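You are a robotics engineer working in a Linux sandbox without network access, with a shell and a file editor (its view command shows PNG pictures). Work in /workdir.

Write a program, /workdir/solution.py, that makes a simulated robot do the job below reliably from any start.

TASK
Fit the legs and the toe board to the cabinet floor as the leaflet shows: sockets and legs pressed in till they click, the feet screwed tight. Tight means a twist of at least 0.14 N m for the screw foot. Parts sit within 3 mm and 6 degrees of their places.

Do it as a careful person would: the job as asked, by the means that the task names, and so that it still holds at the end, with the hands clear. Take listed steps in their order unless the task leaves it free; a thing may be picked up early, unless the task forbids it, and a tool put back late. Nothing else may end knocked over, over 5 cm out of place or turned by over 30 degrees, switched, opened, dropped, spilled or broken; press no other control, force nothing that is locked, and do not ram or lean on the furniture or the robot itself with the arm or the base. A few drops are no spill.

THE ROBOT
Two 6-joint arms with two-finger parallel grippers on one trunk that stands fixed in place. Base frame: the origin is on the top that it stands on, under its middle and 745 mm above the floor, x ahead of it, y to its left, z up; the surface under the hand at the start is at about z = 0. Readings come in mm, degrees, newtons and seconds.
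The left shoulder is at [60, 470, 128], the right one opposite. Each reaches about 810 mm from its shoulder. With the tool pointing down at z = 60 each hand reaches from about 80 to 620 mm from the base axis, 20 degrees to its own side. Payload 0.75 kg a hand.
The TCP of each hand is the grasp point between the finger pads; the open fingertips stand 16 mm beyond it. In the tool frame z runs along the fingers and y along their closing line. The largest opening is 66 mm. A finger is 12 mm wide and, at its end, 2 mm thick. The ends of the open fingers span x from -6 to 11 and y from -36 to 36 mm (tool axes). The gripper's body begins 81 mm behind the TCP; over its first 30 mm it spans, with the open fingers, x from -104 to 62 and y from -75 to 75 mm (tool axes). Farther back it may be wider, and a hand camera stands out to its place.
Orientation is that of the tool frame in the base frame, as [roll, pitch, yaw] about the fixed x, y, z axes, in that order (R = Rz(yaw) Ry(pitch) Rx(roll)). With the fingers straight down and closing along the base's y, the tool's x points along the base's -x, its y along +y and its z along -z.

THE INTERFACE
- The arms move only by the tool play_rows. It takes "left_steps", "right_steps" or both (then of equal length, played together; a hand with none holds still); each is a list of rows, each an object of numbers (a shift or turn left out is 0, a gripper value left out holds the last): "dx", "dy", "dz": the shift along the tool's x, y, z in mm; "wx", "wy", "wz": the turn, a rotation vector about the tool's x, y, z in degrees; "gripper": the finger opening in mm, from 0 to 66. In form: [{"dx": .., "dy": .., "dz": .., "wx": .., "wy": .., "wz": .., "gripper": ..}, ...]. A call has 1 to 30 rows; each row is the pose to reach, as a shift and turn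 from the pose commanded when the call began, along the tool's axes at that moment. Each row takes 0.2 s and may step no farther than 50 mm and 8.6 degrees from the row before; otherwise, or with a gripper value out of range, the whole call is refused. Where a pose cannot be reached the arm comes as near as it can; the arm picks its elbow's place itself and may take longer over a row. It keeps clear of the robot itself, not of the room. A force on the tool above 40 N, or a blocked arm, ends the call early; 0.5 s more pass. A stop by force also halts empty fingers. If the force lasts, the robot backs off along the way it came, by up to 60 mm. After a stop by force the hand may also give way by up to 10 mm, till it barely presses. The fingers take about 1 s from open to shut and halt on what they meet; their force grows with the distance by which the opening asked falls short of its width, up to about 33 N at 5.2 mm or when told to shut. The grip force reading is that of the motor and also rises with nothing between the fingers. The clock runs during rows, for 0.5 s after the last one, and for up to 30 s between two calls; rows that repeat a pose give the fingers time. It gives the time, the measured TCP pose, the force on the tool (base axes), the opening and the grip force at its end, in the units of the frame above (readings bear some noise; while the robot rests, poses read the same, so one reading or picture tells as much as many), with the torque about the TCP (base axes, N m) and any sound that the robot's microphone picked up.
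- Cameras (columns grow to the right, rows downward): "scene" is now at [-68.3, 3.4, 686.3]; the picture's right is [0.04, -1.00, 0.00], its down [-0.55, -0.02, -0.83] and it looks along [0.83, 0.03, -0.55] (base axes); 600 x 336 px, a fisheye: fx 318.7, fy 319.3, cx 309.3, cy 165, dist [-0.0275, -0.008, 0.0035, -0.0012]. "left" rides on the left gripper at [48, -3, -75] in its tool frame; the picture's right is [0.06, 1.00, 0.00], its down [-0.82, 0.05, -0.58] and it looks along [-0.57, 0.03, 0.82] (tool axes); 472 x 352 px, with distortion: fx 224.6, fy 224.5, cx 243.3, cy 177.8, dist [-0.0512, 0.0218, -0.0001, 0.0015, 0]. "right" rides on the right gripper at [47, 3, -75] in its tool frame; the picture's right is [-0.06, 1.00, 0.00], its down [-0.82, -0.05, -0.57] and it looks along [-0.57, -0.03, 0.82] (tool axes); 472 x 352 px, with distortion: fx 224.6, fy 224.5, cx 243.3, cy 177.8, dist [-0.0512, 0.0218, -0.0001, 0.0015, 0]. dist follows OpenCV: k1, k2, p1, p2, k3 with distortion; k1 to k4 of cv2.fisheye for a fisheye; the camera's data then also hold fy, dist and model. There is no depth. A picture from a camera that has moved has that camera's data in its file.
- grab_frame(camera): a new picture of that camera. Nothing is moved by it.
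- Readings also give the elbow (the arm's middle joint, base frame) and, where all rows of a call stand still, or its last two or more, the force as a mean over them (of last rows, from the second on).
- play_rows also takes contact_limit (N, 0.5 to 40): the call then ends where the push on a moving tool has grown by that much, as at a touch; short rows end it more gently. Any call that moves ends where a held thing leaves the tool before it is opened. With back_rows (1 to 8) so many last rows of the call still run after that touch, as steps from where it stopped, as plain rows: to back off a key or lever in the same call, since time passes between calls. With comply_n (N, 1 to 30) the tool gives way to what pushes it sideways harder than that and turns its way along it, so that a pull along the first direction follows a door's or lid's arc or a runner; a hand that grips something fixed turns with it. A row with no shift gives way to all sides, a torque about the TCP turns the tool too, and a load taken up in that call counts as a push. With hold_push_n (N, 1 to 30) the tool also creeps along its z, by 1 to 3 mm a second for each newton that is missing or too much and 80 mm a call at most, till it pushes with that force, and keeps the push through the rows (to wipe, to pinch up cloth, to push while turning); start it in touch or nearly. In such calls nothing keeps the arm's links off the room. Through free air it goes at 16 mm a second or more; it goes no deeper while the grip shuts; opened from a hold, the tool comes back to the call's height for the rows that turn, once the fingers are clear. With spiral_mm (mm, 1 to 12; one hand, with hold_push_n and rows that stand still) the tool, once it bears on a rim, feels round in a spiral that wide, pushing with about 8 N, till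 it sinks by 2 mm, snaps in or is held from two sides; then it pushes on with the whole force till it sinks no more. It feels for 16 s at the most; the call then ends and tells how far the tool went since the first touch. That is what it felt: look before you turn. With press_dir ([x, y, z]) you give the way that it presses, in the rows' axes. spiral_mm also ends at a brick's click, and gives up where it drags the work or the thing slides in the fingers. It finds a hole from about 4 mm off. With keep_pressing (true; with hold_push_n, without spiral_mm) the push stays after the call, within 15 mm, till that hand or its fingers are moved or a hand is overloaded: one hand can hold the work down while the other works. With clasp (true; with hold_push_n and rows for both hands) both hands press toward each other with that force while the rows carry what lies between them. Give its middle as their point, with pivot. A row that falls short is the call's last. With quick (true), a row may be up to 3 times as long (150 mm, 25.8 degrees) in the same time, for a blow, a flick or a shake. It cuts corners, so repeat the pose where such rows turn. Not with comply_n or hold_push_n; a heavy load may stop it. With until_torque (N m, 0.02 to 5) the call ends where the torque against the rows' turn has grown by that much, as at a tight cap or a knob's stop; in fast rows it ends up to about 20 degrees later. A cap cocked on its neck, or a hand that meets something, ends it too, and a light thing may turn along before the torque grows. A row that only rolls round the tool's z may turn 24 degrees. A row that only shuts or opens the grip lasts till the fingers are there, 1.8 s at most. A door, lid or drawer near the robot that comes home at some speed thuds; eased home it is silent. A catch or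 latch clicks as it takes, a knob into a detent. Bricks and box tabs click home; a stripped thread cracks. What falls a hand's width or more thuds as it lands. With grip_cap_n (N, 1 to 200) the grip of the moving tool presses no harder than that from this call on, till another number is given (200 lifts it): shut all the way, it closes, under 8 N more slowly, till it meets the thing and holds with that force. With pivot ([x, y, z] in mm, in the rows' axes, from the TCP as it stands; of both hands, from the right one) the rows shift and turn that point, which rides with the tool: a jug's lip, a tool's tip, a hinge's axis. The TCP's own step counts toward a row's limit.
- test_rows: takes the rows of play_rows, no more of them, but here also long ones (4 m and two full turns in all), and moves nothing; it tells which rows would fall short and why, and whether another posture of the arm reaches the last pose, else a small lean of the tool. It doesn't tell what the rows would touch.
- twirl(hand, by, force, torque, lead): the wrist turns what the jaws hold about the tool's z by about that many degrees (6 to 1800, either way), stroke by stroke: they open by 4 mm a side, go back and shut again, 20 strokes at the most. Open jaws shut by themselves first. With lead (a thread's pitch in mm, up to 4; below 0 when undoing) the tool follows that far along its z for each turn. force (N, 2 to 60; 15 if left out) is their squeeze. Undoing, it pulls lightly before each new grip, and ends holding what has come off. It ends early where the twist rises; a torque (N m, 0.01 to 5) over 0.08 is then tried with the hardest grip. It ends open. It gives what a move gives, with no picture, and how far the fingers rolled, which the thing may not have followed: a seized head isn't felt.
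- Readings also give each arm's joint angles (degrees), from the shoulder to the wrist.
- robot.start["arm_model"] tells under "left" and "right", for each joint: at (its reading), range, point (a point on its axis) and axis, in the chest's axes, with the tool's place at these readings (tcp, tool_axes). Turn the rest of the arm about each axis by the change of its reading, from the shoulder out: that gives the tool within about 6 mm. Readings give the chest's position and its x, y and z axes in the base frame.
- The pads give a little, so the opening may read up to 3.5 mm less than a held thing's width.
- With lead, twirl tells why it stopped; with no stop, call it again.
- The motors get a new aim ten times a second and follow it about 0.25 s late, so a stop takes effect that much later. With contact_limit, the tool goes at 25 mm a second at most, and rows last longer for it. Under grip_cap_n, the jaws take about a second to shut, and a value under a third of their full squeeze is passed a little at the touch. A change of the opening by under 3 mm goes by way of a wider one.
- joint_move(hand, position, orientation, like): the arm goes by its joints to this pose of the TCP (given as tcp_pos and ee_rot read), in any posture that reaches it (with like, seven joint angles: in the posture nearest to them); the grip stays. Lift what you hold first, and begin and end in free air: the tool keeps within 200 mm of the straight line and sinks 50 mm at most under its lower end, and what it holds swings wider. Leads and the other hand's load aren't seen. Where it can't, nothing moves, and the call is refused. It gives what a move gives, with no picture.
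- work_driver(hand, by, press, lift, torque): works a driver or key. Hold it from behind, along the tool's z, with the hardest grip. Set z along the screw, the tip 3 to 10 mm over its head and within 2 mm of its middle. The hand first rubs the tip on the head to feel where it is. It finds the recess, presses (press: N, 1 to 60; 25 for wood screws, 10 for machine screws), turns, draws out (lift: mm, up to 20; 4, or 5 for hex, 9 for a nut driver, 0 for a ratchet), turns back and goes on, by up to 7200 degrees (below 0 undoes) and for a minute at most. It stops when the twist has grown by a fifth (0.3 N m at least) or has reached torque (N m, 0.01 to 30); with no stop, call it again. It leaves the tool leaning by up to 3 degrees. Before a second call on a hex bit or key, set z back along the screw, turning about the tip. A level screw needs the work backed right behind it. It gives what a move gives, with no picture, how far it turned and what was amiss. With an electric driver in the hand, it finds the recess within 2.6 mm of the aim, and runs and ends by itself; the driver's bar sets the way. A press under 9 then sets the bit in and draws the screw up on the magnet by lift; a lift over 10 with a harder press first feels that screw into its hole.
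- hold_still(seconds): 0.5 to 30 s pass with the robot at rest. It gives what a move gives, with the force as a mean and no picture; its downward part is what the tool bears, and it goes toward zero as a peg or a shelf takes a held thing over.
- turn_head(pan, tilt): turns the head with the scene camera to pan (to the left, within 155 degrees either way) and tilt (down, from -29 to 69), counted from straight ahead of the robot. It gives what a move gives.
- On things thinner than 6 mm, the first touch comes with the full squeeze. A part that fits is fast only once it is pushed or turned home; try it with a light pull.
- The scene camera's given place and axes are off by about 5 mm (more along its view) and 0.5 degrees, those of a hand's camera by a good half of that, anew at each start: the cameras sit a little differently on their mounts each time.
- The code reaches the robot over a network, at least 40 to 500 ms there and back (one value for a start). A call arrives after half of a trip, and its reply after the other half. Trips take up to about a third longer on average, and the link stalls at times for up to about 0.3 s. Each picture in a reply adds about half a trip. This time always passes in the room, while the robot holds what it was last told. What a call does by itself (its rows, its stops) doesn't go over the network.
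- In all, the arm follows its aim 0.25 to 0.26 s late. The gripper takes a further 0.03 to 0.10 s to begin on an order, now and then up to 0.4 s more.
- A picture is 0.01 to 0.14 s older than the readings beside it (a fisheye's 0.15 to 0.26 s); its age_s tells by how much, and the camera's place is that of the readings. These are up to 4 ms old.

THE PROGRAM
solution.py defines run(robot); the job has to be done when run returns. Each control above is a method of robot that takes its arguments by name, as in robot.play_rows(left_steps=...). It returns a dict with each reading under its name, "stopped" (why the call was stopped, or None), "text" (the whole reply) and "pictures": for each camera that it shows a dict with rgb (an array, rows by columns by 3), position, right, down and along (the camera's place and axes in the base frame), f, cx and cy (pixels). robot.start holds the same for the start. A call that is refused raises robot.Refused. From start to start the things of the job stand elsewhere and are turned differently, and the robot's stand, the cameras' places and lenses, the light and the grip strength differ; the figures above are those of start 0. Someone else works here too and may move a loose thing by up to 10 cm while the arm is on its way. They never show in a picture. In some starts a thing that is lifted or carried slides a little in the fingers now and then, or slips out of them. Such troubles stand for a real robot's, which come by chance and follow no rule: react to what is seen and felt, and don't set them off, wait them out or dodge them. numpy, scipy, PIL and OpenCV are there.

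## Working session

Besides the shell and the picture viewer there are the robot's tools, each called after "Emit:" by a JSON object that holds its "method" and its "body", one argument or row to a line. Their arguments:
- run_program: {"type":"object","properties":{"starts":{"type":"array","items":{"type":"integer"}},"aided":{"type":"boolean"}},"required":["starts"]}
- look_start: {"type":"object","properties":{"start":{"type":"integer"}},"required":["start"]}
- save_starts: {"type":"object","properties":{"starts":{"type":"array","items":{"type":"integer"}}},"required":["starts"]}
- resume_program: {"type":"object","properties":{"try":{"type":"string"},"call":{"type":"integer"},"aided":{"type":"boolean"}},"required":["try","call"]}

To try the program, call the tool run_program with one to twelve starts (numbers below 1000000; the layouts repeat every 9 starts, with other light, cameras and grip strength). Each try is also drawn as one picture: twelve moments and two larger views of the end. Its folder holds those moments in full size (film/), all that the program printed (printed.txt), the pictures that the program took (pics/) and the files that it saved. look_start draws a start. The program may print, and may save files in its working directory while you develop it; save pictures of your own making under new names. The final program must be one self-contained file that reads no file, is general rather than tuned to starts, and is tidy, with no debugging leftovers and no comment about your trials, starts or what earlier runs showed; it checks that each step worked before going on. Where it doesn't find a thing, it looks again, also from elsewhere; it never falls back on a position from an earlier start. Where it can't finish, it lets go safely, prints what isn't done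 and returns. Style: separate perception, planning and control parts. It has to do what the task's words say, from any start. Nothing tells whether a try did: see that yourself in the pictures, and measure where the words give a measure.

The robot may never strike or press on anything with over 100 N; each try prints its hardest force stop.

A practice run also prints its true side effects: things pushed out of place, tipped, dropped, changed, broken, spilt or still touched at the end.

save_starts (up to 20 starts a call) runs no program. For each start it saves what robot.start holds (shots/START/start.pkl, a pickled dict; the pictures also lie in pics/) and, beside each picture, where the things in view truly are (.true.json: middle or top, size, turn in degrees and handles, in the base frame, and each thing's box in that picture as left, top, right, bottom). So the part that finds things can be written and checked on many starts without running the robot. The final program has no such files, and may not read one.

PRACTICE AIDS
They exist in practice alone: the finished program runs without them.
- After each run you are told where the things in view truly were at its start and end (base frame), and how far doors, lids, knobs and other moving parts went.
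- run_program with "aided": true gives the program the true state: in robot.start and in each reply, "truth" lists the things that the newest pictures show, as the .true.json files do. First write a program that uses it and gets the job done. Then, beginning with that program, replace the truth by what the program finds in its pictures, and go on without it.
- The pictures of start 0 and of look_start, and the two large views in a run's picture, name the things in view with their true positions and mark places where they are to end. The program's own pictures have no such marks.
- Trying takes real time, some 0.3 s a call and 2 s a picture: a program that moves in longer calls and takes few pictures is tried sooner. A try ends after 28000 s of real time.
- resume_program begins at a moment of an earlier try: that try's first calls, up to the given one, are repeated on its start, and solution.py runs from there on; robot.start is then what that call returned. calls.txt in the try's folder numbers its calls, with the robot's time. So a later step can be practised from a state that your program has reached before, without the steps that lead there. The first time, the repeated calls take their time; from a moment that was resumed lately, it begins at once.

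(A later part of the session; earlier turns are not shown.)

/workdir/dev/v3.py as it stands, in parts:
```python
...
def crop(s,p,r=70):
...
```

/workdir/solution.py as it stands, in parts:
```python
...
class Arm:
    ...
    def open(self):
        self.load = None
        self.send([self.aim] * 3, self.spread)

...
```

Emit:
{"method": "run_program", "body": {
  "starts": [817,818,819,820,821,822,823,824,825,826,827,828],
  "aided": false
}}

```text
start 817: the program ran to its end; ended at 1765 s after 764 calls; force stops 0; side effects: none; picture: runs/031_start817/film.png
truly, at the start (base frame, mm): toe clip middle [439.0, -150.0, 31.0], turned 90.0 degrees; toe clip middle [439.0, -235.0, 31.0], turned 90.0 degrees; short toe board middle [520.0, 435.0, 52.0], turned 180.0 degrees; leg socket middle [635.0, -150.0, 33.0], turned 90.0 degrees; cabinet leg middle [637.0, 280.0, 46.0], turned 90.0 degrees; screw foot middle [637.0, 358.0, 32.0], turned 90.0 degrees; leg socket middle [550.0, -150.0, 33.0], turned 90.0 degrees; cabinet leg middle [559.0, 280.0, 46.0], turned 90.0 degrees; screw foot middle [559.0, 358.0, 32.0], turned 90.0 degrees; leg socket middle [635.0, -235.0, 33.0], turned 90.0 degrees; cabinet leg middle [481.0, 280.0, 46.0], turned 90.0 degrees; screw foot middle [481.0, 358.0, 32.0], turned 90.0 degrees; leg socket middle [550.0, -235.0, 33.0], turned 90.0 degrees; cabinet leg middle [403.0, 280.0, 46.0], turned 90.0 degrees; screw foot middle [403.0, 358.0, 32.0], turned 90.0 degrees; legs leaflet middle [173.0, 137.0, 133.0], turned 91.0 degrees
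truly, at the end (base frame, mm): toe clip middle [458.0, 176.0, 49.0], turned 90.0 degrees; toe clip middle [458.0, -34.0, 49.0], turned 90.0 degrees; short toe board middle [430.0, 70.0, 73.0], turned 90.0 degrees; leg socket middle [605.0, -34.0, 38.0], turned -6.0 degrees; cabinet leg middle [475.0, -34.0, 68.0], turned -69.0 degrees; screw foot middle [475.0, -34.0, 102.0], turned -99.0 degrees; leg socket middle [605.0, 176.0, 38.0], turned 18.0 degrees; cabinet leg middle [605.0, 176.0, 68.0], turned -43.0 degrees; screw foot middle [605.0, 176.0, 102.0], turned -83.0 degrees; cabinet leg middle [475.0, 176.0, 68.0], turned -37.0 degrees; screw foot middle [475.0, 176.0, 102.0], turned -87.0 degrees; cabinet leg middle [605.0, -34.0, 68.0], turned -126.0 degrees; screw foot middle [605.0, -34.0, 102.0], turned -85.0 degrees
done: sockets, legs, clips, feet and toe board are fitted

start 818: the program ran to its end; ended at 1717 s after 785 calls; force stops 0; side effects: none; picture: runs/031_start818/film.png
truly, at the start (base frame, mm): toe clip middle [439.0, -150.0, 31.0], turned 90.0 degrees; toe clip middle [439.0, -235.0, 31.0], turned 90.0 degrees; short toe board middle [520.0, 435.0, 52.0], turned 180.0 degrees; leg socket middle [635.0, -150.0, 33.0], turned 90.0 degrees; cabinet leg middle [637.0, 280.0, 46.0], turned 90.0 degrees; screw foot middle [637.0, 358.0, 32.0], turned 90.0 degrees; leg socket middle [550.0, -150.0, 33.0], turned 90.0 degrees; cabinet leg middle [559.0, 280.0, 46.0], turned 90.0 degrees; screw foot middle [559.0, 358.0, 32.0], turned 90.0 degrees; leg socket middle [635.0, -235.0, 33.0], turned 90.0 degrees; cabinet leg middle [481.0, 280.0, 46.0], turned 90.0 degrees; screw foot middle [481.0, 358.0, 32.0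], turned 90.0 degrees; leg socket middle [550.0, -235.0, 33.0], turned 90.0 degrees; cabinet leg middle [403.0, 280.0, 46.0], turned 90.0 degrees; screw foot middle [403.0, 358.0, 32.0], turned 90.0 degrees; cabinet floor panel middle [520.0, 70.0, 21.0], turned 90.0 degrees
truly, at the end (base frame, mm): toe clip middle [458.0, 176.0, 49.0], turned 90.0 degrees; toe clip middle [458.0, -34.0, 49.0], turned 90.0 degrees; short toe board middle [430.0, 70.0, 73.0], turned 90.0 degrees; leg socket middle [604.0, 176.0, 38.0], turned 34.0 degrees; cabinet leg middle [475.0, -34.0, 68.0], turned -39.0 degrees; screw foot middle [475.0, -34.0, 102.0], turned -138.0 degrees; cabinet leg middle [604.0, 176.0, 68.0], turned -28.0 degrees; screw foot middle [605.0, -34.0, 102.0], turned 167.0 degrees; leg socket middle [605.0, -34.0, 38.0], turned -15.0 degrees; cabinet leg middle [474.0, 176.0, 68.0], turned -47.0 degrees; screw foot middle [604.0, 176.0, 102.0], turned -78.0 degrees; cabinet leg middle [605.0, -34.0, 68.0], turned -154.0 degrees; screw foot middle [474.0, 176.0, 102.0], turned -88.0 degrees
done: sockets, legs, clips, feet and toe board are fitted

start 819: the program ran to its end; ended at 1664 s after 765 calls; force stops 0; side effects: none; picture: runs/031_start819/film.png
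truly, at the start (base frame, mm): toe clip middle [439.0, -150.0, 31.0], turned 90.0 degrees; toe clip middle [439.0, -235.0, 31.0], turned 90.0 degrees; short toe board middle [520.0, 435.0, 52.0], turned 180.0 degrees; leg socket middle [635.0, -150.0, 33.0], turned 90.0 degrees; cabinet leg middle [637.0, 280.0, 46.0], turned 90.0 degrees; screw foot middle [637.0, 358.0, 32.0], turned 90.0 degrees; leg socket middle [550.0, -150.0, 33.0], turned 90.0 degrees; cabinet leg middle [559.0, 280.0, 46.0], turned 90.0 degrees; screw foot middle [559.0, 358.0, 32.0], turned 90.0 degrees; leg socket middle [635.0, -235.0, 33.0], turned 90.0 degrees; cabinet leg middle [481.0, 280.0, 46.0], turned 90.0 degrees; screw foot middle [481.0, 358.0, 32.0], turned 90.0 degrees; leg socket middle [550.0, -235.0, 33.0], turned 90.0 degrees; cabinet leg middle [403.0, 280.0, 46.0], turned 90.0 degrees; screw foot middle [403.0, 358.0, 32.0], turned 90.0 degrees; legs leaflet middle [174.0, 25.0, 133.0], turned 90.0 degrees
truly, at the end (base frame, mm): toe clip middle [460.0, 176.0, 49.0], turned 90.0 degrees; toe clip middle [460.0, -34.0, 49.0], turned 90.0 degrees; short toe board middle [432.0, 70.0, 73.0], turned 90.0 degrees; leg socket middle [605.0, -34.0, 38.0], turned -10.0 degrees; cabinet leg middle [475.0, -34.0, 68.0], turned -72.0 degrees; screw foot middle [475.0, -34.0, 102.0], turned -101.0 degrees; cabinet leg middle [605.0, 176.0, 68.0], turned -30.0 degrees; screw foot middle [605.0, 176.0, 102.0], turned -81.0 degrees; leg socket middle [605.0, 176.0, 38.0], turned 2.0 degrees; cabinet leg middle [475.0, 176.0, 68.0], turned -57.0 degrees; screw foot middle [475.0, 176.0, 102.0], turned -87.0 degrees; cabinet leg middle [605.0, -34.0, 68.0], turned -139.0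 degrees; screw foot middle [605.0, -34.0, 102.0], turned -98.0 degrees
done: sockets, legs, clips, feet and toe board are fitted

start 820: the program ran to its end; ended at 1742 s after 798 calls; force stops 0; side effects: none; picture: runs/031_start820/film.png
truly, at the start (base frame, mm): toe clip middle [439.0, -150.0, 31.0], turned 90.0 degrees; toe clip middle [439.0, -235.0, 31.0], turned 90.0 degrees; short toe board middle [520.0, 435.0, 52.0], turned 180.0 degrees; leg socket middle [635.0, -150.0, 33.0], turned 90.0 degrees; cabinet leg middle [637.0, 280.0, 46.0], turned 90.0 degrees; screw foot middle [637.0, 358.0, 32.0], turned 90.0 degrees; leg socket middle [550.0, -150.0, 33.0], turned 90.0 degrees; cabinet leg middle [559.0, 280.0, 46.0], turned 90.0 degrees; screw foot middle [559.0, 358.0, 32.0], turned 90.0 degrees; leg socket middle [635.0, -235.0, 33.0], turned 90.0 degrees; cabinet leg middle [481.0, 280.0, 46.0], turned 90.0 degrees; screw foot middle [481.0, 358.0, 32.0], turned 90.0 degrees; leg socket middle [550.0, -235.0, 33.0], turned 90.0 degrees; cabinet leg middle [403.0, 280.0, 46.0], turned 90.0 degrees; screw foot middle [403.0, 358.0, 32.0], turned 90.0 degrees; legs leaflet middle [176.0, 58.0, 133.0], turned 93.0 degrees
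truly, at the end (base frame, mm): toe clip middle [458.0, 175.0, 49.0], turned 90.0 degrees; toe clip middle [458.0, -34.0, 49.0], turned 90.0 degrees; short toe board middle [430.0, 70.0, 73.0], turned 90.0 degrees; leg socket middle [604.0, -34.0, 38.0], turned -17.0 degrees; cabinet leg middle [474.0, -34.0, 68.0], turned -67.0 degrees; screw foot middle [474.0, -34.0, 102.0], turned -96.0 degrees; leg socket middle [604.0, 176.0, 38.0], turned 10.0 degrees; cabinet leg middle [604.0, 176.0, 68.0], turned -39.0 degrees; screw foot middle [474.0, 176.0, 102.0], turned -87.0 degrees; screw foot middle [604.0, 176.0, 102.0], turned -78.0 degrees; cabinet leg middle [604.0, -34.0, 68.0], turned -152.0 degrees; screw foot middle [604.0, -34.0, 102.0], turned -96.0 degrees
done: sockets, legs, clips, feet and toe board are fitted

start 821: the program ran to its end; ended at 1845 s after 791 calls; force stops 0; side effects: none; picture: runs/031_start821/film.png
truly, at the start (base frame, mm): toe clip middle [439.0, -150.0, 31.0], turned 90.0 degrees; toe clip middle [439.0, -235.0, 31.0], turned 90.0 degrees; short toe board middle [520.0, 435.0, 52.0], turned 180.0 degrees; leg socket middle [635.0, -150.0, 33.0], turned 90.0 degrees; cabinet leg middle [637.0, 280.0, 46.0], turned 90.0 degrees; screw foot middle [637.0, 358.0, 32.0], turned 90.0 degrees; leg socket middle [550.0, -150.0, 33.0], turned 90.0 degrees; cabinet leg middle [559.0, 280.0, 46.0], turned 90.0 degrees; screw foot middle [559.0, 358.0, 32.0], turned 90.0 degrees; leg socket middle [635.0, -235.0, 33.0], turned 90.0 degrees; cabinet leg middle [481.0, 280.0, 46.0], turned 90.0 degrees; screw foot middle [481.0, 358.0, 32.0], turned 90.0 degrees; leg socket middle [550.0, -235.0, 33.0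], turned 90.0 degrees; cabinet leg middle [403.0, 280.0, 46.0], turned 90.0 degrees; screw foot middle [403.0, 358.0, 32.0], turned 90.0 degrees; legs leaflet middle [177.0, 20.0, 133.0], turned 89.0 degrees
truly, at the end (base frame, mm): toe clip middle [458.0, 176.0, 49.0], turned 90.0 degrees; toe clip middle [458.0, -34.0, 49.0], turned 90.0 degrees; short toe board middle [430.0, 72.0, 73.0], turned 90.0 degrees; cabinet leg middle [474.0, -34.0, 68.0], turned -70.0 degrees; screw foot middle [474.0, -34.0, 102.0], turned -100.0 degrees; leg socket middle [604.0, 176.0, 38.0], turned 3.0 degrees; cabinet leg middle [474.0, 176.0, 68.0], turned -18.0 degrees; screw foot middle [604.0, -34.0, 102.0], turned -141.0 degrees; leg socket middle [604.0, -34.0, 38.0], turned -32.0 degrees; cabinet leg middle [604.0, 176.0, 68.0], turned -41.0 degrees; screw foot middle [604.0, 176.0, 102.0], turned -81.0 degrees; cabinet leg middle [604.0, -34.0, 68.0], turned -131.0 degrees; screw foot middle [474.0, 176.0, 102.0], turned -99.0 degrees
done: sockets, legs, clips, feet and toe board are fitted

start 822: the program ran to its end; ended at 1718 s after 799 calls; force stops 0; side effects: none; picture: runs/031_start822/film.png
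truly, at the start (base frame, mm): toe clip middle [439.0, -150.0, 31.0], turned 90.0 degrees; toe clip middle [439.0, -235.0, 31.0], turned 90.0 degrees; short toe board middle [520.0, 435.0, 52.0], turned -180.0 degrees; leg socket middle [635.0, -150.0, 33.0], turned 90.0 degrees; cabinet leg middle [637.0, 280.0, 46.0], turned 90.0 degrees; screw foot middle [637.0, 358.0, 32.0], turned 90.0 degrees; leg socket middle [550.0, -150.0, 33.0], turned 90.0 degrees; cabinet leg middle [559.0, 280.0, 46.0], turned 90.0 degrees; screw foot middle [559.0, 358.0, 32.0], turned 90.0 degrees; leg socket middle [635.0, -235.0, 33.0], turned 90.0 degrees; cabinet leg middle [481.0, 280.0, 46.0], turned 90.0 degrees; screw foot middle [481.0, 358.0, 32.0], turned 90.0 degrees; leg socket middle [550.0, -235.0, 33.0], turned 90.0 degrees; cabinet leg middle [403.0, 280.0, 46.0], turned 90.0 degrees; screw foot middle [403.0, 358.0, 32.0], turned 90.0 degrees; legs leaflet middle [176.0, -11.0, 133.0], turned 89.0 degrees
truly, at the end (base frame, mm): toe clip middle [458.0, 175.0, 49.0], turned 90.0 degrees; toe clip middle [458.0, -35.0, 49.0], turned 90.0 degrees; short toe board middle [430.0, 69.0, 73.0], turned 90.0 degrees; leg socket middle [604.0, -35.0, 38.0], turned -58.0 degrees; cabinet leg middle [474.0, -35.0, 68.0], turned -80.0 degrees; screw foot middle [474.0, -35.0, 102.0], turned -101.0 degrees; leg socket middle [604.0, 175.0, 38.0], turned 8.0 degrees; cabinet leg middle [604.0, 175.0, 68.0], turned -29.0 degrees; screw foot middle [604.0, 175.0, 102.0], turned -79.0 degrees; cabinet leg middle [474.0, 175.0, 68.0], turned -27.0 degrees; screw foot middle [474.0, 175.0, 102.0], turned -87.0 degrees; cabinet leg middle [604.0, -35.0, 68.0], turned -139.0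 degrees; screw foot middle [604.0, -35.0, 102.0], turned -98.0 degrees
done: sockets, legs, clips, feet and toe board are fitted

start 823: the program ran to its end; ended at 1795 s after 801 calls; force stops 0; side effects: none; picture: runs/031_start823/film.png
truly, at the start (base frame, mm): toe clip middle [439.0, -150.0, 31.0], turned 90.0 degrees; toe clip middle [439.0, -235.0, 31.0], turned 90.0 degrees; short toe board middle [520.0, 435.0, 52.0], turned -180.0 degrees; leg socket middle [635.0, -150.0, 33.0], turned 90.0 degrees; cabinet leg middle [637.0, 280.0, 46.0], turned 90.0 degrees; screw foot middle [637.0, 358.0, 32.0], turned 90.0 degrees; leg socket middle [550.0, -150.0, 33.0], turned 90.0 degrees; cabinet leg middle [559.0, 280.0, 46.0], turned 90.0 degrees; screw foot middle [559.0, 358.0, 32.0], turned 90.0 degrees; leg socket middle [635.0, -235.0, 33.0], turned 90.0 degrees; cabinet leg middle [481.0, 280.0, 46.0], turned 90.0 degrees; screw foot middle [481.0, 358.0, 32.0], turned 90.0 degrees; leg socket middle [550.0, -235.0, 33.0], turned 90.0 degrees; cabinet leg middle [403.0, 280.0, 46.0], turned 90.0 degrees; screw foot middle [403.0, 358.0, 32.0], turned 90.0 degrees; cabinet floor panel middle [520.0, 70.0, 21.0], turned 90.0 degrees
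truly, at the end (base frame, mm): toe clip middle [458.0, 175.0, 49.0], turned 90.0 degrees; toe clip middle [458.0, -35.0, 49.0], turned 90.0 degrees; short toe board middle [430.0, 69.0, 73.0], turned 90.0 degrees; leg socket middle [604.0, -35.0, 38.0], turned -16.0 degrees; cabinet leg middle [474.0, 175.0, 68.0], turned -56.0 degrees; screw foot middle [474.0, -35.0, 102.0], turned -99.0 degrees; leg socket middle [604.0, 175.0, 38.0], turned 10.0 degrees; cabinet leg middle [474.0, -35.0, 68.0], turned -69.0 degrees; screw foot middle [604.0, -35.0, 102.0], turned -175.0 degrees; cabinet leg middle [604.0, 175.0, 68.0], turned -33.0 degrees; screw foot middle [604.0, 175.0, 102.0], turned -63.0 degrees; cabinet leg middle [604.0, -35.0, 68.0], turned -145.0 degrees; screw foot middle [474.0, 175.0, 102.0], turned -86.0 degrees
done: sockets, legs, clips, feet and toe board are fitted

start 824: the program ran to its end; ended at 1752 s after 794 calls; force stops 0; side effects: none; picture: runs/031_start824/film.png
truly, at the start (base frame, mm): toe clip middle [439.0, -150.0, 31.0], turned 90.0 degrees; toe clip middle [439.0, -235.0, 31.0], turned 90.0 degrees; short toe board middle [520.0, 435.0, 52.0], turned 180.0 degrees; leg socket middle [635.0, -150.0, 33.0], turned 90.0 degrees; cabinet leg middle [637.0, 280.0, 46.0], turned 90.0 degrees; screw foot middle [637.0, 358.0, 32.0], turned 90.0 degrees; leg socket middle [550.0, -150.0, 33.0], turned 90.0 degrees; cabinet leg middle [559.0, 280.0, 46.0], turned 90.0 degrees; screw foot middle [559.0, 358.0, 32.0], turned 90.0 degrees; leg socket middle [635.0, -235.0, 33.0], turned 90.0 degrees; cabinet leg middle [481.0, 280.0, 46.0], turned 90.0 degrees; screw foot middle [481.0, 358.0,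 32.0], turned 90.0 degrees; leg socket middle [550.0, -235.0, 33.0], turned 90.0 degrees; cabinet leg middle [403.0, 280.0, 46.0], turned 90.0 degrees; screw foot middle [403.0, 358.0, 32.0], turned 90.0 degrees
truly, at the end (base frame, mm): toe clip middle [459.0, -34.0, 49.0], turned 90.0 degrees; toe clip middle [459.0, 175.0, 49.0], turned 90.0 degrees; short toe board middle [431.0, 70.0, 73.0], turned 90.0 degrees; cabinet leg middle [605.0, -35.0, 68.0], turned -1.0 degrees; screw foot middle [475.0, -34.0, 102.0], turned -98.0 degrees; leg socket middle [605.0, 175.0, 38.0], turned -3.0 degrees; cabinet leg middle [475.0, -34.0, 68.0], turned -98.0 degrees; screw foot middle [605.0, 175.0, 102.0], turned -71.0 degrees; leg socket middle [605.0, -35.0, 38.0], turned -41.0 degrees; cabinet leg middle [605.0, 175.0, 68.0], turned -52.0 degrees; screw foot middle [475.0, 176.0, 102.0], turned -75.0 degrees; cabinet leg middle [475.0, 176.0, 68.0], turned -37.0 degrees; screw foot middle [605.0, -35.0, 102.0], turned -107.0 degrees
trouble: the right arm stopped in row 4 (right hand): the held thing left the tool; the commanded pose is now the measured one
done: sockets, legs, clips, feet and toe board are fitted

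start 825: the program ran to its end; ended at 1983 s after 851 calls; force stops 0; side effects: none; picture: runs/031_start825/film.png
truly, at the start (base frame, mm): toe clip middle [439.0, -150.0, 31.0], turned 90.0 degrees; toe clip middle [439.0, -235.0, 31.0], turned 90.0 degrees; short toe board middle [520.0, 435.0, 52.0], turned -180.0 degrees; leg socket middle [635.0, -150.0, 33.0], turned 90.0 degrees; cabinet leg middle [637.0, 280.0, 46.0], turned 90.0 degrees; screw foot middle [637.0, 358.0, 32.0], turned 90.0 degrees; leg socket middle [550.0, -150.0, 33.0], turned 90.0 degrees; cabinet leg middle [559.0, 280.0, 46.0], turned 90.0 degrees; screw foot middle [559.0, 358.0, 32.0], turned 90.0 degrees; leg socket middle [635.0, -235.0, 33.0], turned 90.0 degrees; cabinet leg middle [481.0, 280.0, 46.0], turned 90.0 degrees; screw foot middle [481.0, 358.0, 32.0], turned 90.0 degrees; leg socket middle [550.0, -235.0, 33.0], turned 90.0 degrees; cabinet leg middle [403.0, 280.0, 46.0], turned 90.0 degrees; screw foot middle [403.0, 358.0, 32.0], turned 90.0 degrees
truly, at the end (base frame, mm): toe clip middle [458.0, 176.0, 49.0], turned 90.0 degrees; toe clip middle [459.0, -35.0, 49.0], turned 90.0 degrees; short toe board middle [430.0, 69.0, 73.0], turned 90.0 degrees; leg socket middle [605.0, 176.0, 38.0], turned 11.0 degrees; cabinet leg middle [605.0, -34.0, 68.0], turned -97.0 degrees; screw foot middle [605.0, -34.0, 102.0], turned -109.0 degrees; leg socket middle [605.0, -34.0, 38.0], turned -88.0 degrees; screw foot middle [605.0, 176.0, 102.0], turned -91.0 degrees; cabinet leg middle [605.0, 176.0, 68.0], turned -60.0 degrees; screw foot middle [475.0, 175.0, 102.0], turned -83.0 degrees; screw foot middle [475.0, -35.0, 102.0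], turned -87.0 degrees
done: sockets, legs, clips, feet and toe board are fitted

start 826: the program ran to its end; ended at 1652 s after 769 calls; force stops 0; side effects: none; picture: runs/031_start826/film.png
truly, at the start (base frame, mm): toe clip middle [439.0, -150.0, 31.0], turned 90.0 degrees; toe clip middle [439.0, -235.0, 31.0], turned 90.0 degrees; short toe board middle [520.0, 435.0, 52.0], turned 180.0 degrees; leg socket middle [635.0, -150.0, 33.0], turned 90.0 degrees; cabinet leg middle [637.0, 280.0, 46.0], turned 90.0 degrees; screw foot middle [637.0, 358.0, 32.0], turned 90.0 degrees; leg socket middle [550.0, -150.0, 33.0], turned 90.0 degrees; cabinet leg middle [559.0, 280.0, 46.0], turned 90.0 degrees; screw foot middle [559.0, 358.0, 32.0], turned 90.0 degrees; leg socket middle [635.0, -235.0, 33.0], turned 90.0 degrees; cabinet leg middle [481.0, 280.0, 46.0], turned 90.0 degrees; screw foot middle [481.0, 358.0, 32.0], turned 90.0 degrees; leg socket middle [550.0, -235.0, 33.0], turned 90.0 degrees; cabinet leg middle [403.0, 280.0, 46.0], turned 90.0 degrees; screw foot middle [403.0, 358.0, 32.0], turned 90.0 degrees
truly, at the end (base frame, mm): toe clip middle [457.0, 175.0, 49.0], turned 90.0 degrees; toe clip middle [458.0, -35.0, 49.0], turned 90.0 degrees; short toe board middle [429.0, 70.0, 73.0], turned 90.0 degrees; leg socket middle [604.0, -35.0, 38.0], turned -21.0 degrees; cabinet leg middle [474.0, -34.0, 68.0], turned -71.0 degrees; screw foot middle [474.0, -34.0, 102.0], turned -101.0 degrees; cabinet leg middle [604.0, 175.0, 68.0], turned -29.0 degrees; screw foot middle [604.0, 175.0, 102.0], turned -89.0 degrees; leg socket middle [604.0, 175.0, 38.0], turned 22.0 degrees; cabinet leg middle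 [474.0, 176.0, 68.0], turned -25.0 degrees; screw foot middle [474.0, 176.0, 102.0], turned -104.0 degrees; cabinet leg middle [604.0, -35.0, 68.0], turned -142.0 degrees; screw foot middle [604.0, -35.0, 102.0], turned -102.0 degrees
done: sockets, legs, clips, feet and toe board are fitted

start 827: the program ran to its end; ended at 2022 s after 814 calls; force stops 0; side effects: none; picture: runs/031_start827/film.png
truly, at the start (base frame, mm): toe clip middle [439.0, -150.0, 31.0], turned 90.0 degrees; toe clip middle [439.0, -235.0, 31.0], turned 90.0 degrees; short toe board middle [520.0, 435.0, 52.0], turned 180.0 degrees; leg socket middle [635.0, -150.0, 33.0], turned 90.0 degrees; cabinet leg middle [637.0, 280.0, 46.0], turned 90.0 degrees; screw foot middle [637.0, 358.0, 32.0], turned 90.0 degrees; leg socket middle [550.0, -150.0, 33.0], turned 90.0 degrees; cabinet leg middle [559.0, 280.0, 46.0], turned 90.0 degrees; screw foot middle [559.0, 358.0, 32.0], turned 90.0 degrees; leg socket middle [635.0, -235.0, 33.0], turned 90.0 degrees; cabinet leg middle [481.0, 280.0, 46.0], turned 90.0 degrees; screw foot middle [481.0, 358.0, 32.0], turned 90.0 degrees; leg socket middle [550.0, -235.0, 33.0], turned 90.0 degrees; cabinet leg middle [403.0, 280.0, 46.0], turned 90.0 degrees; screw foot middle [403.0, 358.0, 32.0], turned 90.0 degrees; legs leaflet middle [171.0, 172.0, 133.0], turned 90.0 degrees
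truly, at the end (base frame, mm): toe clip middle [460.0, 175.0, 49.0], turned 90.0 degrees; toe clip middle [459.0, -35.0, 49.0], turned 90.0 degrees; short toe board middle [432.0, 70.0, 73.0], turned 90.0 degrees; leg socket middle [605.0, -35.0, 38.0], turned -13.0 degrees; screw foot middle [475.0, -34.0, 102.0], turned -139.0 degrees; cabinet leg middle [606.0, 175.0, 68.0], turned -32.0 degrees; screw foot middle [605.0, -35.0, 102.0], turned 168.0 degrees; leg socket middle [606.0, 175.0, 38.0], turned 6.0 degrees; cabinet leg middle [475.0, -34.0, 68.0], turned -159.0 degrees; screw foot middle [606.0, 175.0, 102.0], turned -72.0 degrees; cabinet leg middle [605.0, -35.0, 68.0], turned -152.0 degrees; screw foot middle [476.0, 176.0, 102.0], turned -88.0 degrees
done: sockets, legs, clips, feet and toe board are fitted

start 828: the program ran to its end; ended at 1720 s after 787 calls; force stops 0; side effects: none; picture: runs/031_start828/film.png
truly, at the start (base frame, mm): toe clip middle [439.0, -150.0, 31.0], turned 90.0 degrees; toe clip middle [439.0, -235.0, 31.0], turned 90.0 degrees; short toe board middle [520.0, 435.0, 52.0], turned 180.0 degrees; leg socket middle [635.0, -150.0, 33.0], turned 90.0 degrees; cabinet leg middle [637.0, 280.0, 46.0], turned 90.0 degrees; screw foot middle [637.0, 358.0, 32.0], turned 90.0 degrees; leg socket middle [550.0, -150.0, 33.0], turned 90.0 degrees; cabinet leg middle [559.0, 280.0, 46.0], turned 90.0 degrees; screw foot middle [559.0, 358.0, 32.0], turned 90.0 degrees; leg socket middle [635.0, -235.0, 33.0], turned 90.0 degrees; cabinet leg middle [481.0, 280.0, 46.0], turned 90.0 degrees; screw foot middle [481.0, 358.0, 32.0], turned 90.0 degrees; leg socket middle [550.0, -235.0, 33.0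], turned 90.0 degrees; cabinet leg middle [403.0, 280.0, 46.0], turned 90.0 degrees; screw foot middle [403.0, 358.0, 32.0], turned 90.0 degrees; legs leaflet middle [174.0, 25.0, 133.0], turned 90.0 degrees
truly, at the end (base frame, mm): toe clip middle [458.0, 176.0, 49.0], turned 90.0 degrees; toe clip middle [458.0, -35.0, 49.0], turned 90.0 degrees; short toe board middle [430.0, 70.0, 73.0], turned 90.0 degrees; leg socket middle [605.0, -34.0, 38.0], turned -29.0 degrees; cabinet leg middle [474.0, -34.0, 68.0], turned -41.0 degrees; screw foot middle [474.0, -34.0, 102.0], turned -81.0 degrees; cabinet leg middle [474.0, 176.0, 68.0], turned -74.0 degrees; screw foot middle [605.0, -34.0, 102.0], turned -167.0 degrees; leg socket middle [604.0, 176.0, 38.0], turned 5.0 degrees; cabinet leg middle [604.0, 176.0, 68.0], turned -28.0 degrees; screw foot middle [604.0, 176.0, 102.0], turned -78.0 degrees; cabinet leg middle [605.0, -34.0, 68.0], turned -156.0 degrees; screw foot middle [474.0, 176.0, 102.0], turned -85.0 degrees
done: sockets, legs, clips, feet and toe board are fitted
```

View /workdir/runs/031_start824/film.png

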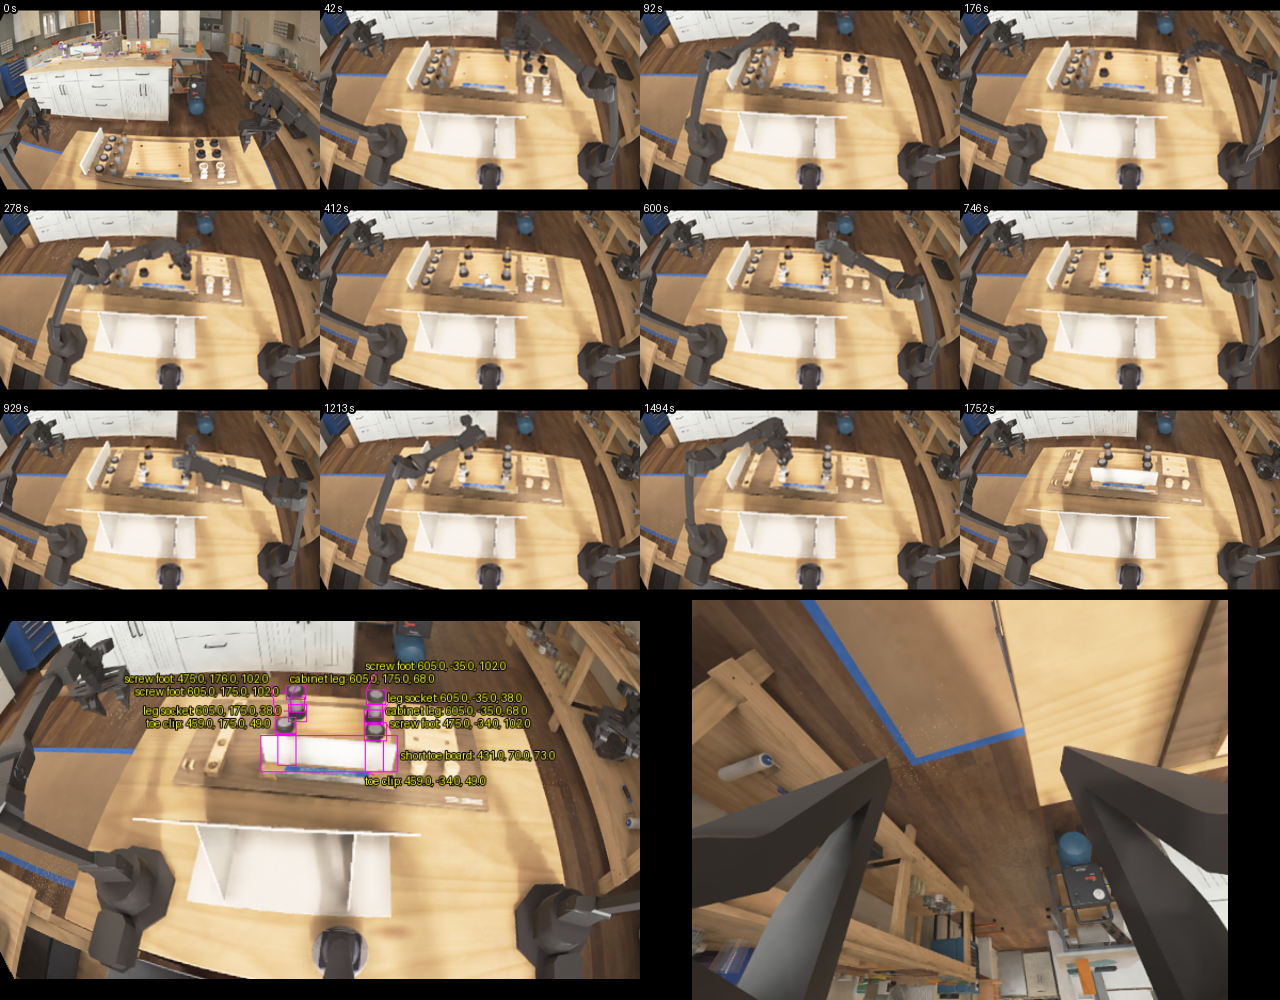

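View /workdir/runs/031_start827/film.png

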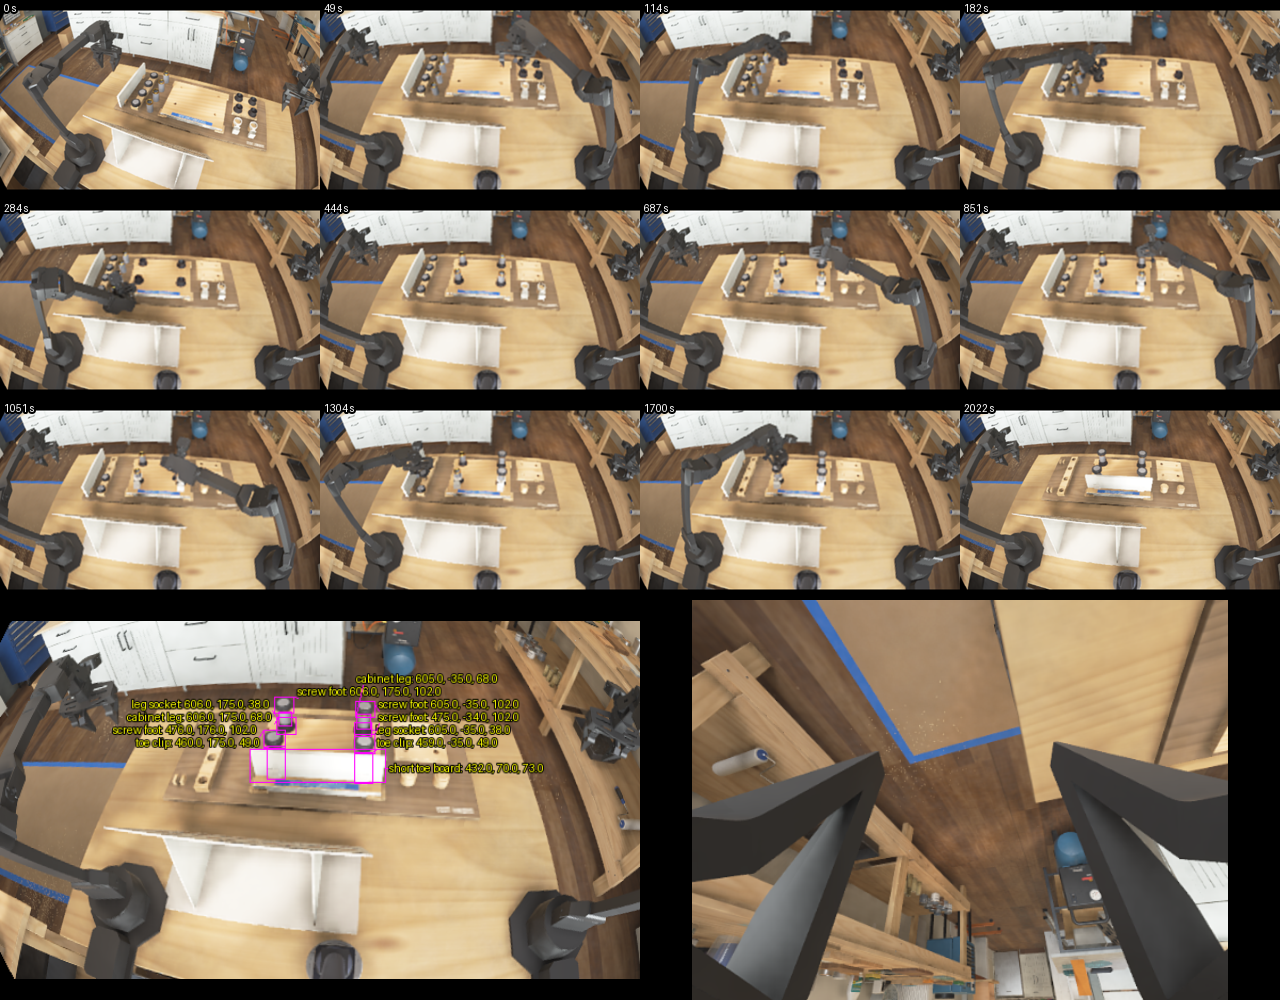

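```bash
cd /workdir; for d in runs/031_*; do echo "== $d"; cat $d/printed.txt; done; ls runs/031_start824; head -5 runs/031_start824/calls.txt | cut -c1-300
```

```text
== runs/031_start817
done: sockets, legs, clips, feet and toe board are fitted
== runs/031_start818
done: sockets, legs, clips, feet and toe board are fitted
== runs/031_start819
done: sockets, legs, clips, feet and toe board are fitted
== runs/031_start820
done: sockets, legs, clips, feet and toe board are fitted
== runs/031_start821
done: sockets, legs, clips, feet and toe board are fitted
== runs/031_start822
done: sockets, legs, clips, feet and toe board are fitted
== runs/031_start823
done: sockets, legs, clips, feet and toe board are fitted
== runs/031_start824
trouble: the right arm stopped in row 4 (right hand): the held thing left the tool; the commanded pose is now the measured one
done: sockets, legs, clips, feet and toe board are fitted
== runs/031_start825
done: sockets, legs, clips, feet and toe board are fitted
== runs/031_start826
done: sockets, legs, clips, feet and toe board are fitted
== runs/031_start827
done: sockets, legs, clips, feet and toe board are fitted
== runs/031_start828
done: sockets, legs, clips, feet and toe board are fitted
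calls.txt
film
film.png
pics
printed.txt
solution.py
1 0.8 s joint_move
2 4.9 s play_rows
3 5.7 s joint_move
4 8.9 s play_rows
5 10.3 s turn_head
```

```bash
cd /workdir; python3 - <<'E'
from PIL import Image, ImageDraw
import glob,os
ds=sorted(glob.glob('runs/031_*'))
print(sorted(os.listdir(ds[0]+'/film')))
W,H=400,250
m=Image.new('RGB',(W*3,H*4))
for i,d in enumerate(ds):
    fs=sorted(glob.glob(d+'/pics/*scene.png'))
    im=Image.open(fs[-1]).convert('RGB')
    w,h=im.size
    im=im.crop((w//2-120,h//2-85,w//2+120,h//2+65)).resize((W,H),Image.LANCZOS)
    ImageDraw.Draw(im).text((4,4),d[-3:]+' '+os.path.basename(fs[-1]),fill=(255,0,0))
    m.paste(im,((i%3)*W,(i//3)*H))
m.save('m.png')
E
for s in 817 825 827 824; do echo $s; awk '{print $4}' runs/031_start$s/calls.txt | sort | uniq -c | tr '\n' ' '; echo; done; cmp solution.py runs/031_start824/solution.py && echo same
```

```text
['00_0s.png', '01_44s.png', '02_92s.png', '03_165s.png', '04_268s.png', '05_416s.png', '06_609s.png', '07_753s.png', '08_933s.png', '09_1209s.png', '10_1490s.png', '11_1765s.png']
817
     85 grab_frame       2 hold_still       2 joint_move     673 play_rows       2 turn_head 
825
    106 grab_frame       5 hold_still       2 joint_move     733 play_rows       5 turn_head 
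827
     88 grab_frame       2 hold_still       2 joint_move     720 play_rows       2 turn_head 
824
     88 grab_frame       3 hold_still       3 joint_move     697 play_rows       3 turn_head 
same
```

```bash
cd /workdir; cat src/i_skills.py | sed -n 1,250p
```

```text
# ======================================================================================
# Control: moving about and looking
# ======================================================================================

EASEL_AREA = ((100, -500), (400, 500))
LOOSENESS = {"socket": spread(0.6, (1, 1, 0)), "leg": spread(0.6, (1.2, 1.2, 0)), "clip": spread(0.8, (1, 1, 2)),
             "foot": spread(0.8, (0.8, 0.8, 0)), "board": spread((0.8, 2, 0.4), (0.1, 0.5, 0.5))}


class Scout:
    """Moves the arms through free air, and keeps the scene up to date with the cameras."""

    def __init__(self, robot):
        self.robot, self.scene, self.parked, self.searches = robot, Scene(), set(), 0
        self.arms = {hand: Arm(robot, hand) for hand in ("right", "left")}
        self.planner = Planner(self.scene, {hand: arm.chain for hand, arm in self.arms.items()},
                               {hand: arm.camera for hand, arm in self.arms.items()})

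    # ----- free moves -----

    def go(self, arm, goal, opening=None, lowest=0.0):
        if not arm.in_step:
            arm.resync()
        load = [] if arm.load is None else [apply(arm.hold, arm.load.shape.skin)]
        width = arm.opening if opening is None else max(opening, arm.opening)
        path = self.planner.route(arm.hand, arm.q, goal, width, self.scene.things(arm.load), load, lowest)
        self.parked.discard(arm.hand)
        last = np.linspace(path[-2] if len(path) > 1 else arm.q, path[-1], 3)[1:]
        arm.follow([*path[:-1], *last], opening, rest=2)

    def park(self, arm, lowest=0.0):
        if arm.hand not in self.parked:
            azimuth = math.radians(15) * np.sign(arm.chain.shoulder[1])
            point = arm.chain.shoulder * [1, 1, 0] + rot_z(azimuth) @ [340, 0, 240]
            self.go(arm, leaning(point, azimuth, math.radians(15)), lowest=lowest)
            self.parked.add(arm.hand)

    def use(self, hand):
        """The arm of that hand, with the other one out of its way."""
        for other in self.arms.values():
            if other.hand != hand:
                self.park(other)
        return self.arms[hand]

    # ----- looking with the head -----

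    def head_view(self, pan, tilt):
        self.robot.turn_head(pan=float(pan), tilt=float(np.clip(tilt, -29, 69)))
        self.robot.hold_still(seconds=0.5)
        view = View(self.robot.grab_frame(camera="scene")["pictures"]["scene"])
        for arm in self.arms.values():
            middles, radii = arm_balls(arm.chain, arm.q, arm.opening)
            view.hide(np.vstack([middles, arm.chain.shoulder - 60 * UP]), np.r_[radii + 20, 120])
        return view

    def glance(self, pan=0.0, tilt=0.0):
        """Finds the easel in a head picture and drops the loose parts that are gone. Gives a finder for the picture."""
        scene = self.scene
        toward = scene.frame[:3, 3] - self.robot.start["pictures"]["scene"]["position"]
        view = self.head_view(math.degrees(math.atan2(toward[1], toward[0])) + pan,
                              math.degrees(math.atan2(-toward[2], np.hypot(*toward[:2]))) + 7 + tilt)
        Fit(view, scene.things(), np.diag(spread(10, 0.8) ** 2), wanted=scene.landmarks()).solve(2000)
        finder = Finder(view, scene.jig, list(scene.fitted.values()))
        scene.easels = finder.find({"easel": 1}, EASEL_AREA, [(easel.kind, easel.T) for easel in scene.easels]) or scene.easels
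        scene.parts = list(scene.fitted.values()) + finder.confirmed(scene.loose())
        return finder

    def survey(self):
        """Finds the jig, the leaflet's easel and the parts that stand as supplied."""
        scene = self.scene
        for arm in self.arms.values():
            self.park(arm, lowest=310)
        views = (self.head_view(pan, tilt) for tilt in (55, 40) for pan in (0, 30, -30))
        frame = next((T for T in map(find_panel, views) if T is not None), None)
        if frame is None:
            raise Trouble("the panel is not to be seen")
        scene.jig = jig_at(frame)
        for pan, tilt in ((0, 0), (12, 6), (-12, -6)):
            if scene.missing() or not any(easel.support > 0.6 for easel in scene.easels):
                finder = self.glance(pan, tilt)
                scene.parts += finder.find(scene.missing(), scene.work_area())

    def take_stock(self):
        """Checks the loose things from the head, and searches with the hands for those that are missing."""
        scene = self.scene
        for arm in self.arms.values():
            self.park(arm, lowest=170)
        finder = self.glance()
        spare = {kind: count + 1 for kind, count in scene.missing().items()}
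        hints = finder.find(spare, scene.work_area(), scene.vacancies())
        scene.parts += [hint for hint in hints if hint.kind == "board" and hint.support > 0.6][:1]
        places = [hint.middle for hint in hints if hint not in scene.parts] + scene.hiding_places()
        queue, doubtful = [(place, self.searches) for place in places], []
        while queue and scene.missing():
            place, side = queue.pop(0)
            for part in self.examine(place, side):
                if part.support > SURE:
                    scene.admit(part)
                elif part.support > SEEN:
                    doubtful.append(part)
                    if side == self.searches:
                        queue.insert(0, (part.middle, side + 1))
        for part in sorted(doubtful, key=lambda part: -part.support):
            scene.admit(part)
        self.searches += 1

    # ----- looking with a hand -----

    def calibrate(self, hand):
        """Shows the hand camera the jig from several sides, to learn where the fingers truly are."""
        arm, side = self.use(hand), np.sign(self.arms[hand].chain.shoulder[1])
        tour = [((-100, 230, 170), -15, 0), ((-80, 140, 140), 45, 8), ((10, 150, 130), -30, 32), ((-40, 50, 110), 10, 42),
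                ((-60, 260, 150), 20, 15), ((40, 230, 140), 0, 30), ((-90, 180, 150), -40, 5)]
        views = []
        for point, azimuth, tilt in tour:
            point = apply(self.scene.frame, np.multiply(point, [1, side, 1]))
            azimuth = math.atan2(*(point - arm.chain.shoulder)[1::-1]) + side * math.radians(azimuth)
            goal = leaning(point, azimuth, math.radians(tilt))
            if len(views) < 4 and np.isfinite(effort(arm.chain, goal[None], OPEN, self.scene.things())[0]):
                self.go(arm, goal, OPEN, lowest=0 if views else 220)
                fit = arm.look(self.scene, draws=4000)
                if fit.support() > 0.4:
                    views.append((fit.view, arm.opening))
                    arm.set_mount(fit_mount(views, arm.read_mount))
        if len(views) < 3:
            raise Trouble(f"the {hand} hand's camera does not recognise the jig")

    def examine(self, place, side):
        """Looks closely round a place, from the side with that number. Gives what looks like a missing part."""
        scene = self.scene
        ring = place + np.array([rot_z(angle) @ (40 * AHEAD + 10 * UP) for angle in np.arange(0, 6.2, 0.5)])
        views = self.planner.viewpoints(ring, idle=self.parked)[:3]
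        if not views:
            return []
        hand, tool = views[side % len(views)]
        self.go(self.use(hand), tool, OPEN, lowest=130)
        finder = Finder(self.arms[hand].look(scene).view, scene.jig, scene.easels + scene.parts)
        found = finder.find(scene.missing(), (place[:2] - 100, place[:2] + 100), scene.vacancies())
        for part in found:
            unsettle(finder.view, finder.things, part)
            part.doubt = spread(2.5, 3)
        return found

    def spot(self, arm, part, doubt=None, starts=()):
        """Refits a part that the fingers do not hold, if need be from other starts. Tells whether it was seen."""
        before, part.doubt = part.T, part.doubt if doubt is None else doubt
        second_opinion(arm.look(self.scene, [part], 1500), part, (2.5 * part.doubt, [before, *starts]))
        if part.support > SEEN:
            part.doubt = np.minimum(part.doubt, spread(1.5, 2))
        else:
            part.T = before
        return part.support > SEEN

    def expect(self, arm, part, doubt=None):
        """Refits a part. One that is loose and is not seen is given up for lost."""
        if not self.spot(arm, part, doubt) and part in self.scene.loose():
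            self.scene.forget(part)
            raise Trouble(f"the {part.kind} is not to be seen at {part.p.round()}")

    def inspect(self, arm, hosts=()):
        """Refits the part in the fingers, together with those it is to go into. Tells whether it was seen."""
        part = arm.load
        part.T, part.doubt = arm.T @ arm.hold, spread(1.5, 2.5)
        for host in hosts:
            host.doubt = LOOSENESS[host.kind]
        fit = arm.look(self.scene, [part, *hosts])
        sunk = [shifted(arm.T @ arm.hold, -depth * UP) for depth in range(4, HANDLING[part.kind].slide + 1, 4)]
        swung = [arm.T @ turned(arm.hold, rot(angle * LEFT), PAD) for angle in np.arange(-0.6, 0.7, 0.2)]
        second_opinion(fit, part, (spread(2, 2.5), sunk), (spread(4, 5), swung + sunk[1::2]))
        if part.support > SEEN:
            arm.hold = inverse(arm.T) @ part.T
        return part.support > SEEN

    def regard(self, part):
        """Goes where a hand camera has a good view of a fitted part, and refits it, starting from upright."""
        before, sightings = pose(part.p, rot_z(yaw_of(part.T))), []
        dragged = [before @ pose(R=rot_z(-turn)) for turn in np.arange(0.25, 6.1, 0.25) if part.kind == "clip"]
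        for hand, tool in self.planner.viewpoints(part.skin, part, self.parked)[:3]:
            self.go(self.use(hand), tool, OPEN)
            part.T = before
            self.spot(self.arms[hand], part, LOOSENESS[part.kind] * 2, dragged)
            sightings.append((part.support - 0.1 * abs(turn_to(part, before)), part.T))
            if sightings[-1][0] > 0.5:
                break
        support, part.T = max(sightings, key=lambda sighting: sighting[0], default=(0, before))
        if support <= SEEN:
            part.T = before
            raise Trouble(f"the {part.kind} is not to be seen in its place")


# ======================================================================================
# Control: carrying, putting in and screwing
# ======================================================================================

CLICKING, CLICKS = ("socket", "leg"), ("snap", "click")
MOST_TRIM = 4.0                    # mm by which a pressing hand is steered sideways
FOOT_WIDTH = 46.0
OVER_FOOT = 22.0                   # mm by which open fingers rise to be clear of a foot
SPINNING, TIGHTENING = 4.0, 16.0   # N down on a foot; with the harder push its leg turns along only at 0.2 N m or more
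OVERTURN = np.radians([130, 260])  # the least and the most by which a foot is turned beyond its thread's expected end
FELT = 0.06                        # N m; the joints' friction hides the rest of a tight foot's twist


class Worker(Scout):
    """The skills of the hands. Each checks its outcome and raises Trouble if that is wrong."""

    # ----- taking and letting go -----

    def take_hold(self, move):
        """Goes over a part, finds it and grips it. Gives the arm."""
        arm, part, handling = self.use(move.hand), move.part, HANDLING[move.part.kind]
        for _ in range(3):
            expected = part.p.copy()
            self.go(arm, shifted(part.T @ move.grasp.T, handling.rise * UP), move.grasp.opening)
            self.expect(arm, part)
            if np.linalg.norm(part.p - expected) < 7:
                break
        goal = part.T @ move.grasp.T
        arm.glide(shifted(goal, 2 * UP))
        arm.settle(goal, 1.3, 1.8)
        hold = inverse(arm.T) @ part.T
        arm.shut()
        if arm.opening < EMPTY:
            raise Trouble(f"the fingers missed the {part.kind}")
        hold[1, 3] -= apply(hold @ move.grasp.T, PAD)[1]
        arm.load, arm.hold, arm.sounds = part, hold, []
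        return arm

    def pick(self, move):
        arm = self.take_hold(move)
        arm.glide(shifted(arm.T, HANDLING[move.part.kind].rise * UP), 8, rest=0)
        return arm

    def release(self, arm):
        rise = HANDLING[arm.load.kind].rise
        arm.relax()
        T = arm.T
        arm.open()
        arm.glide(shifted(T, rise * UP), rest=2)

    def placing(self, arm, target):
        """The tool's pose with the held part at the target. The part may sit so askew that the hand has no room there."""
        goal = target @ inverse(arm.hold)
        if clearance(*arm_balls(arm.chain, arm.postures([goal])[0], arm.opening), self.scene.things(arm.load)) < -1:
            raise Trouble(f"the {arm.load.kind} sits askew in the fingers")
        return goal

    def put_down(self, arm, target):
```

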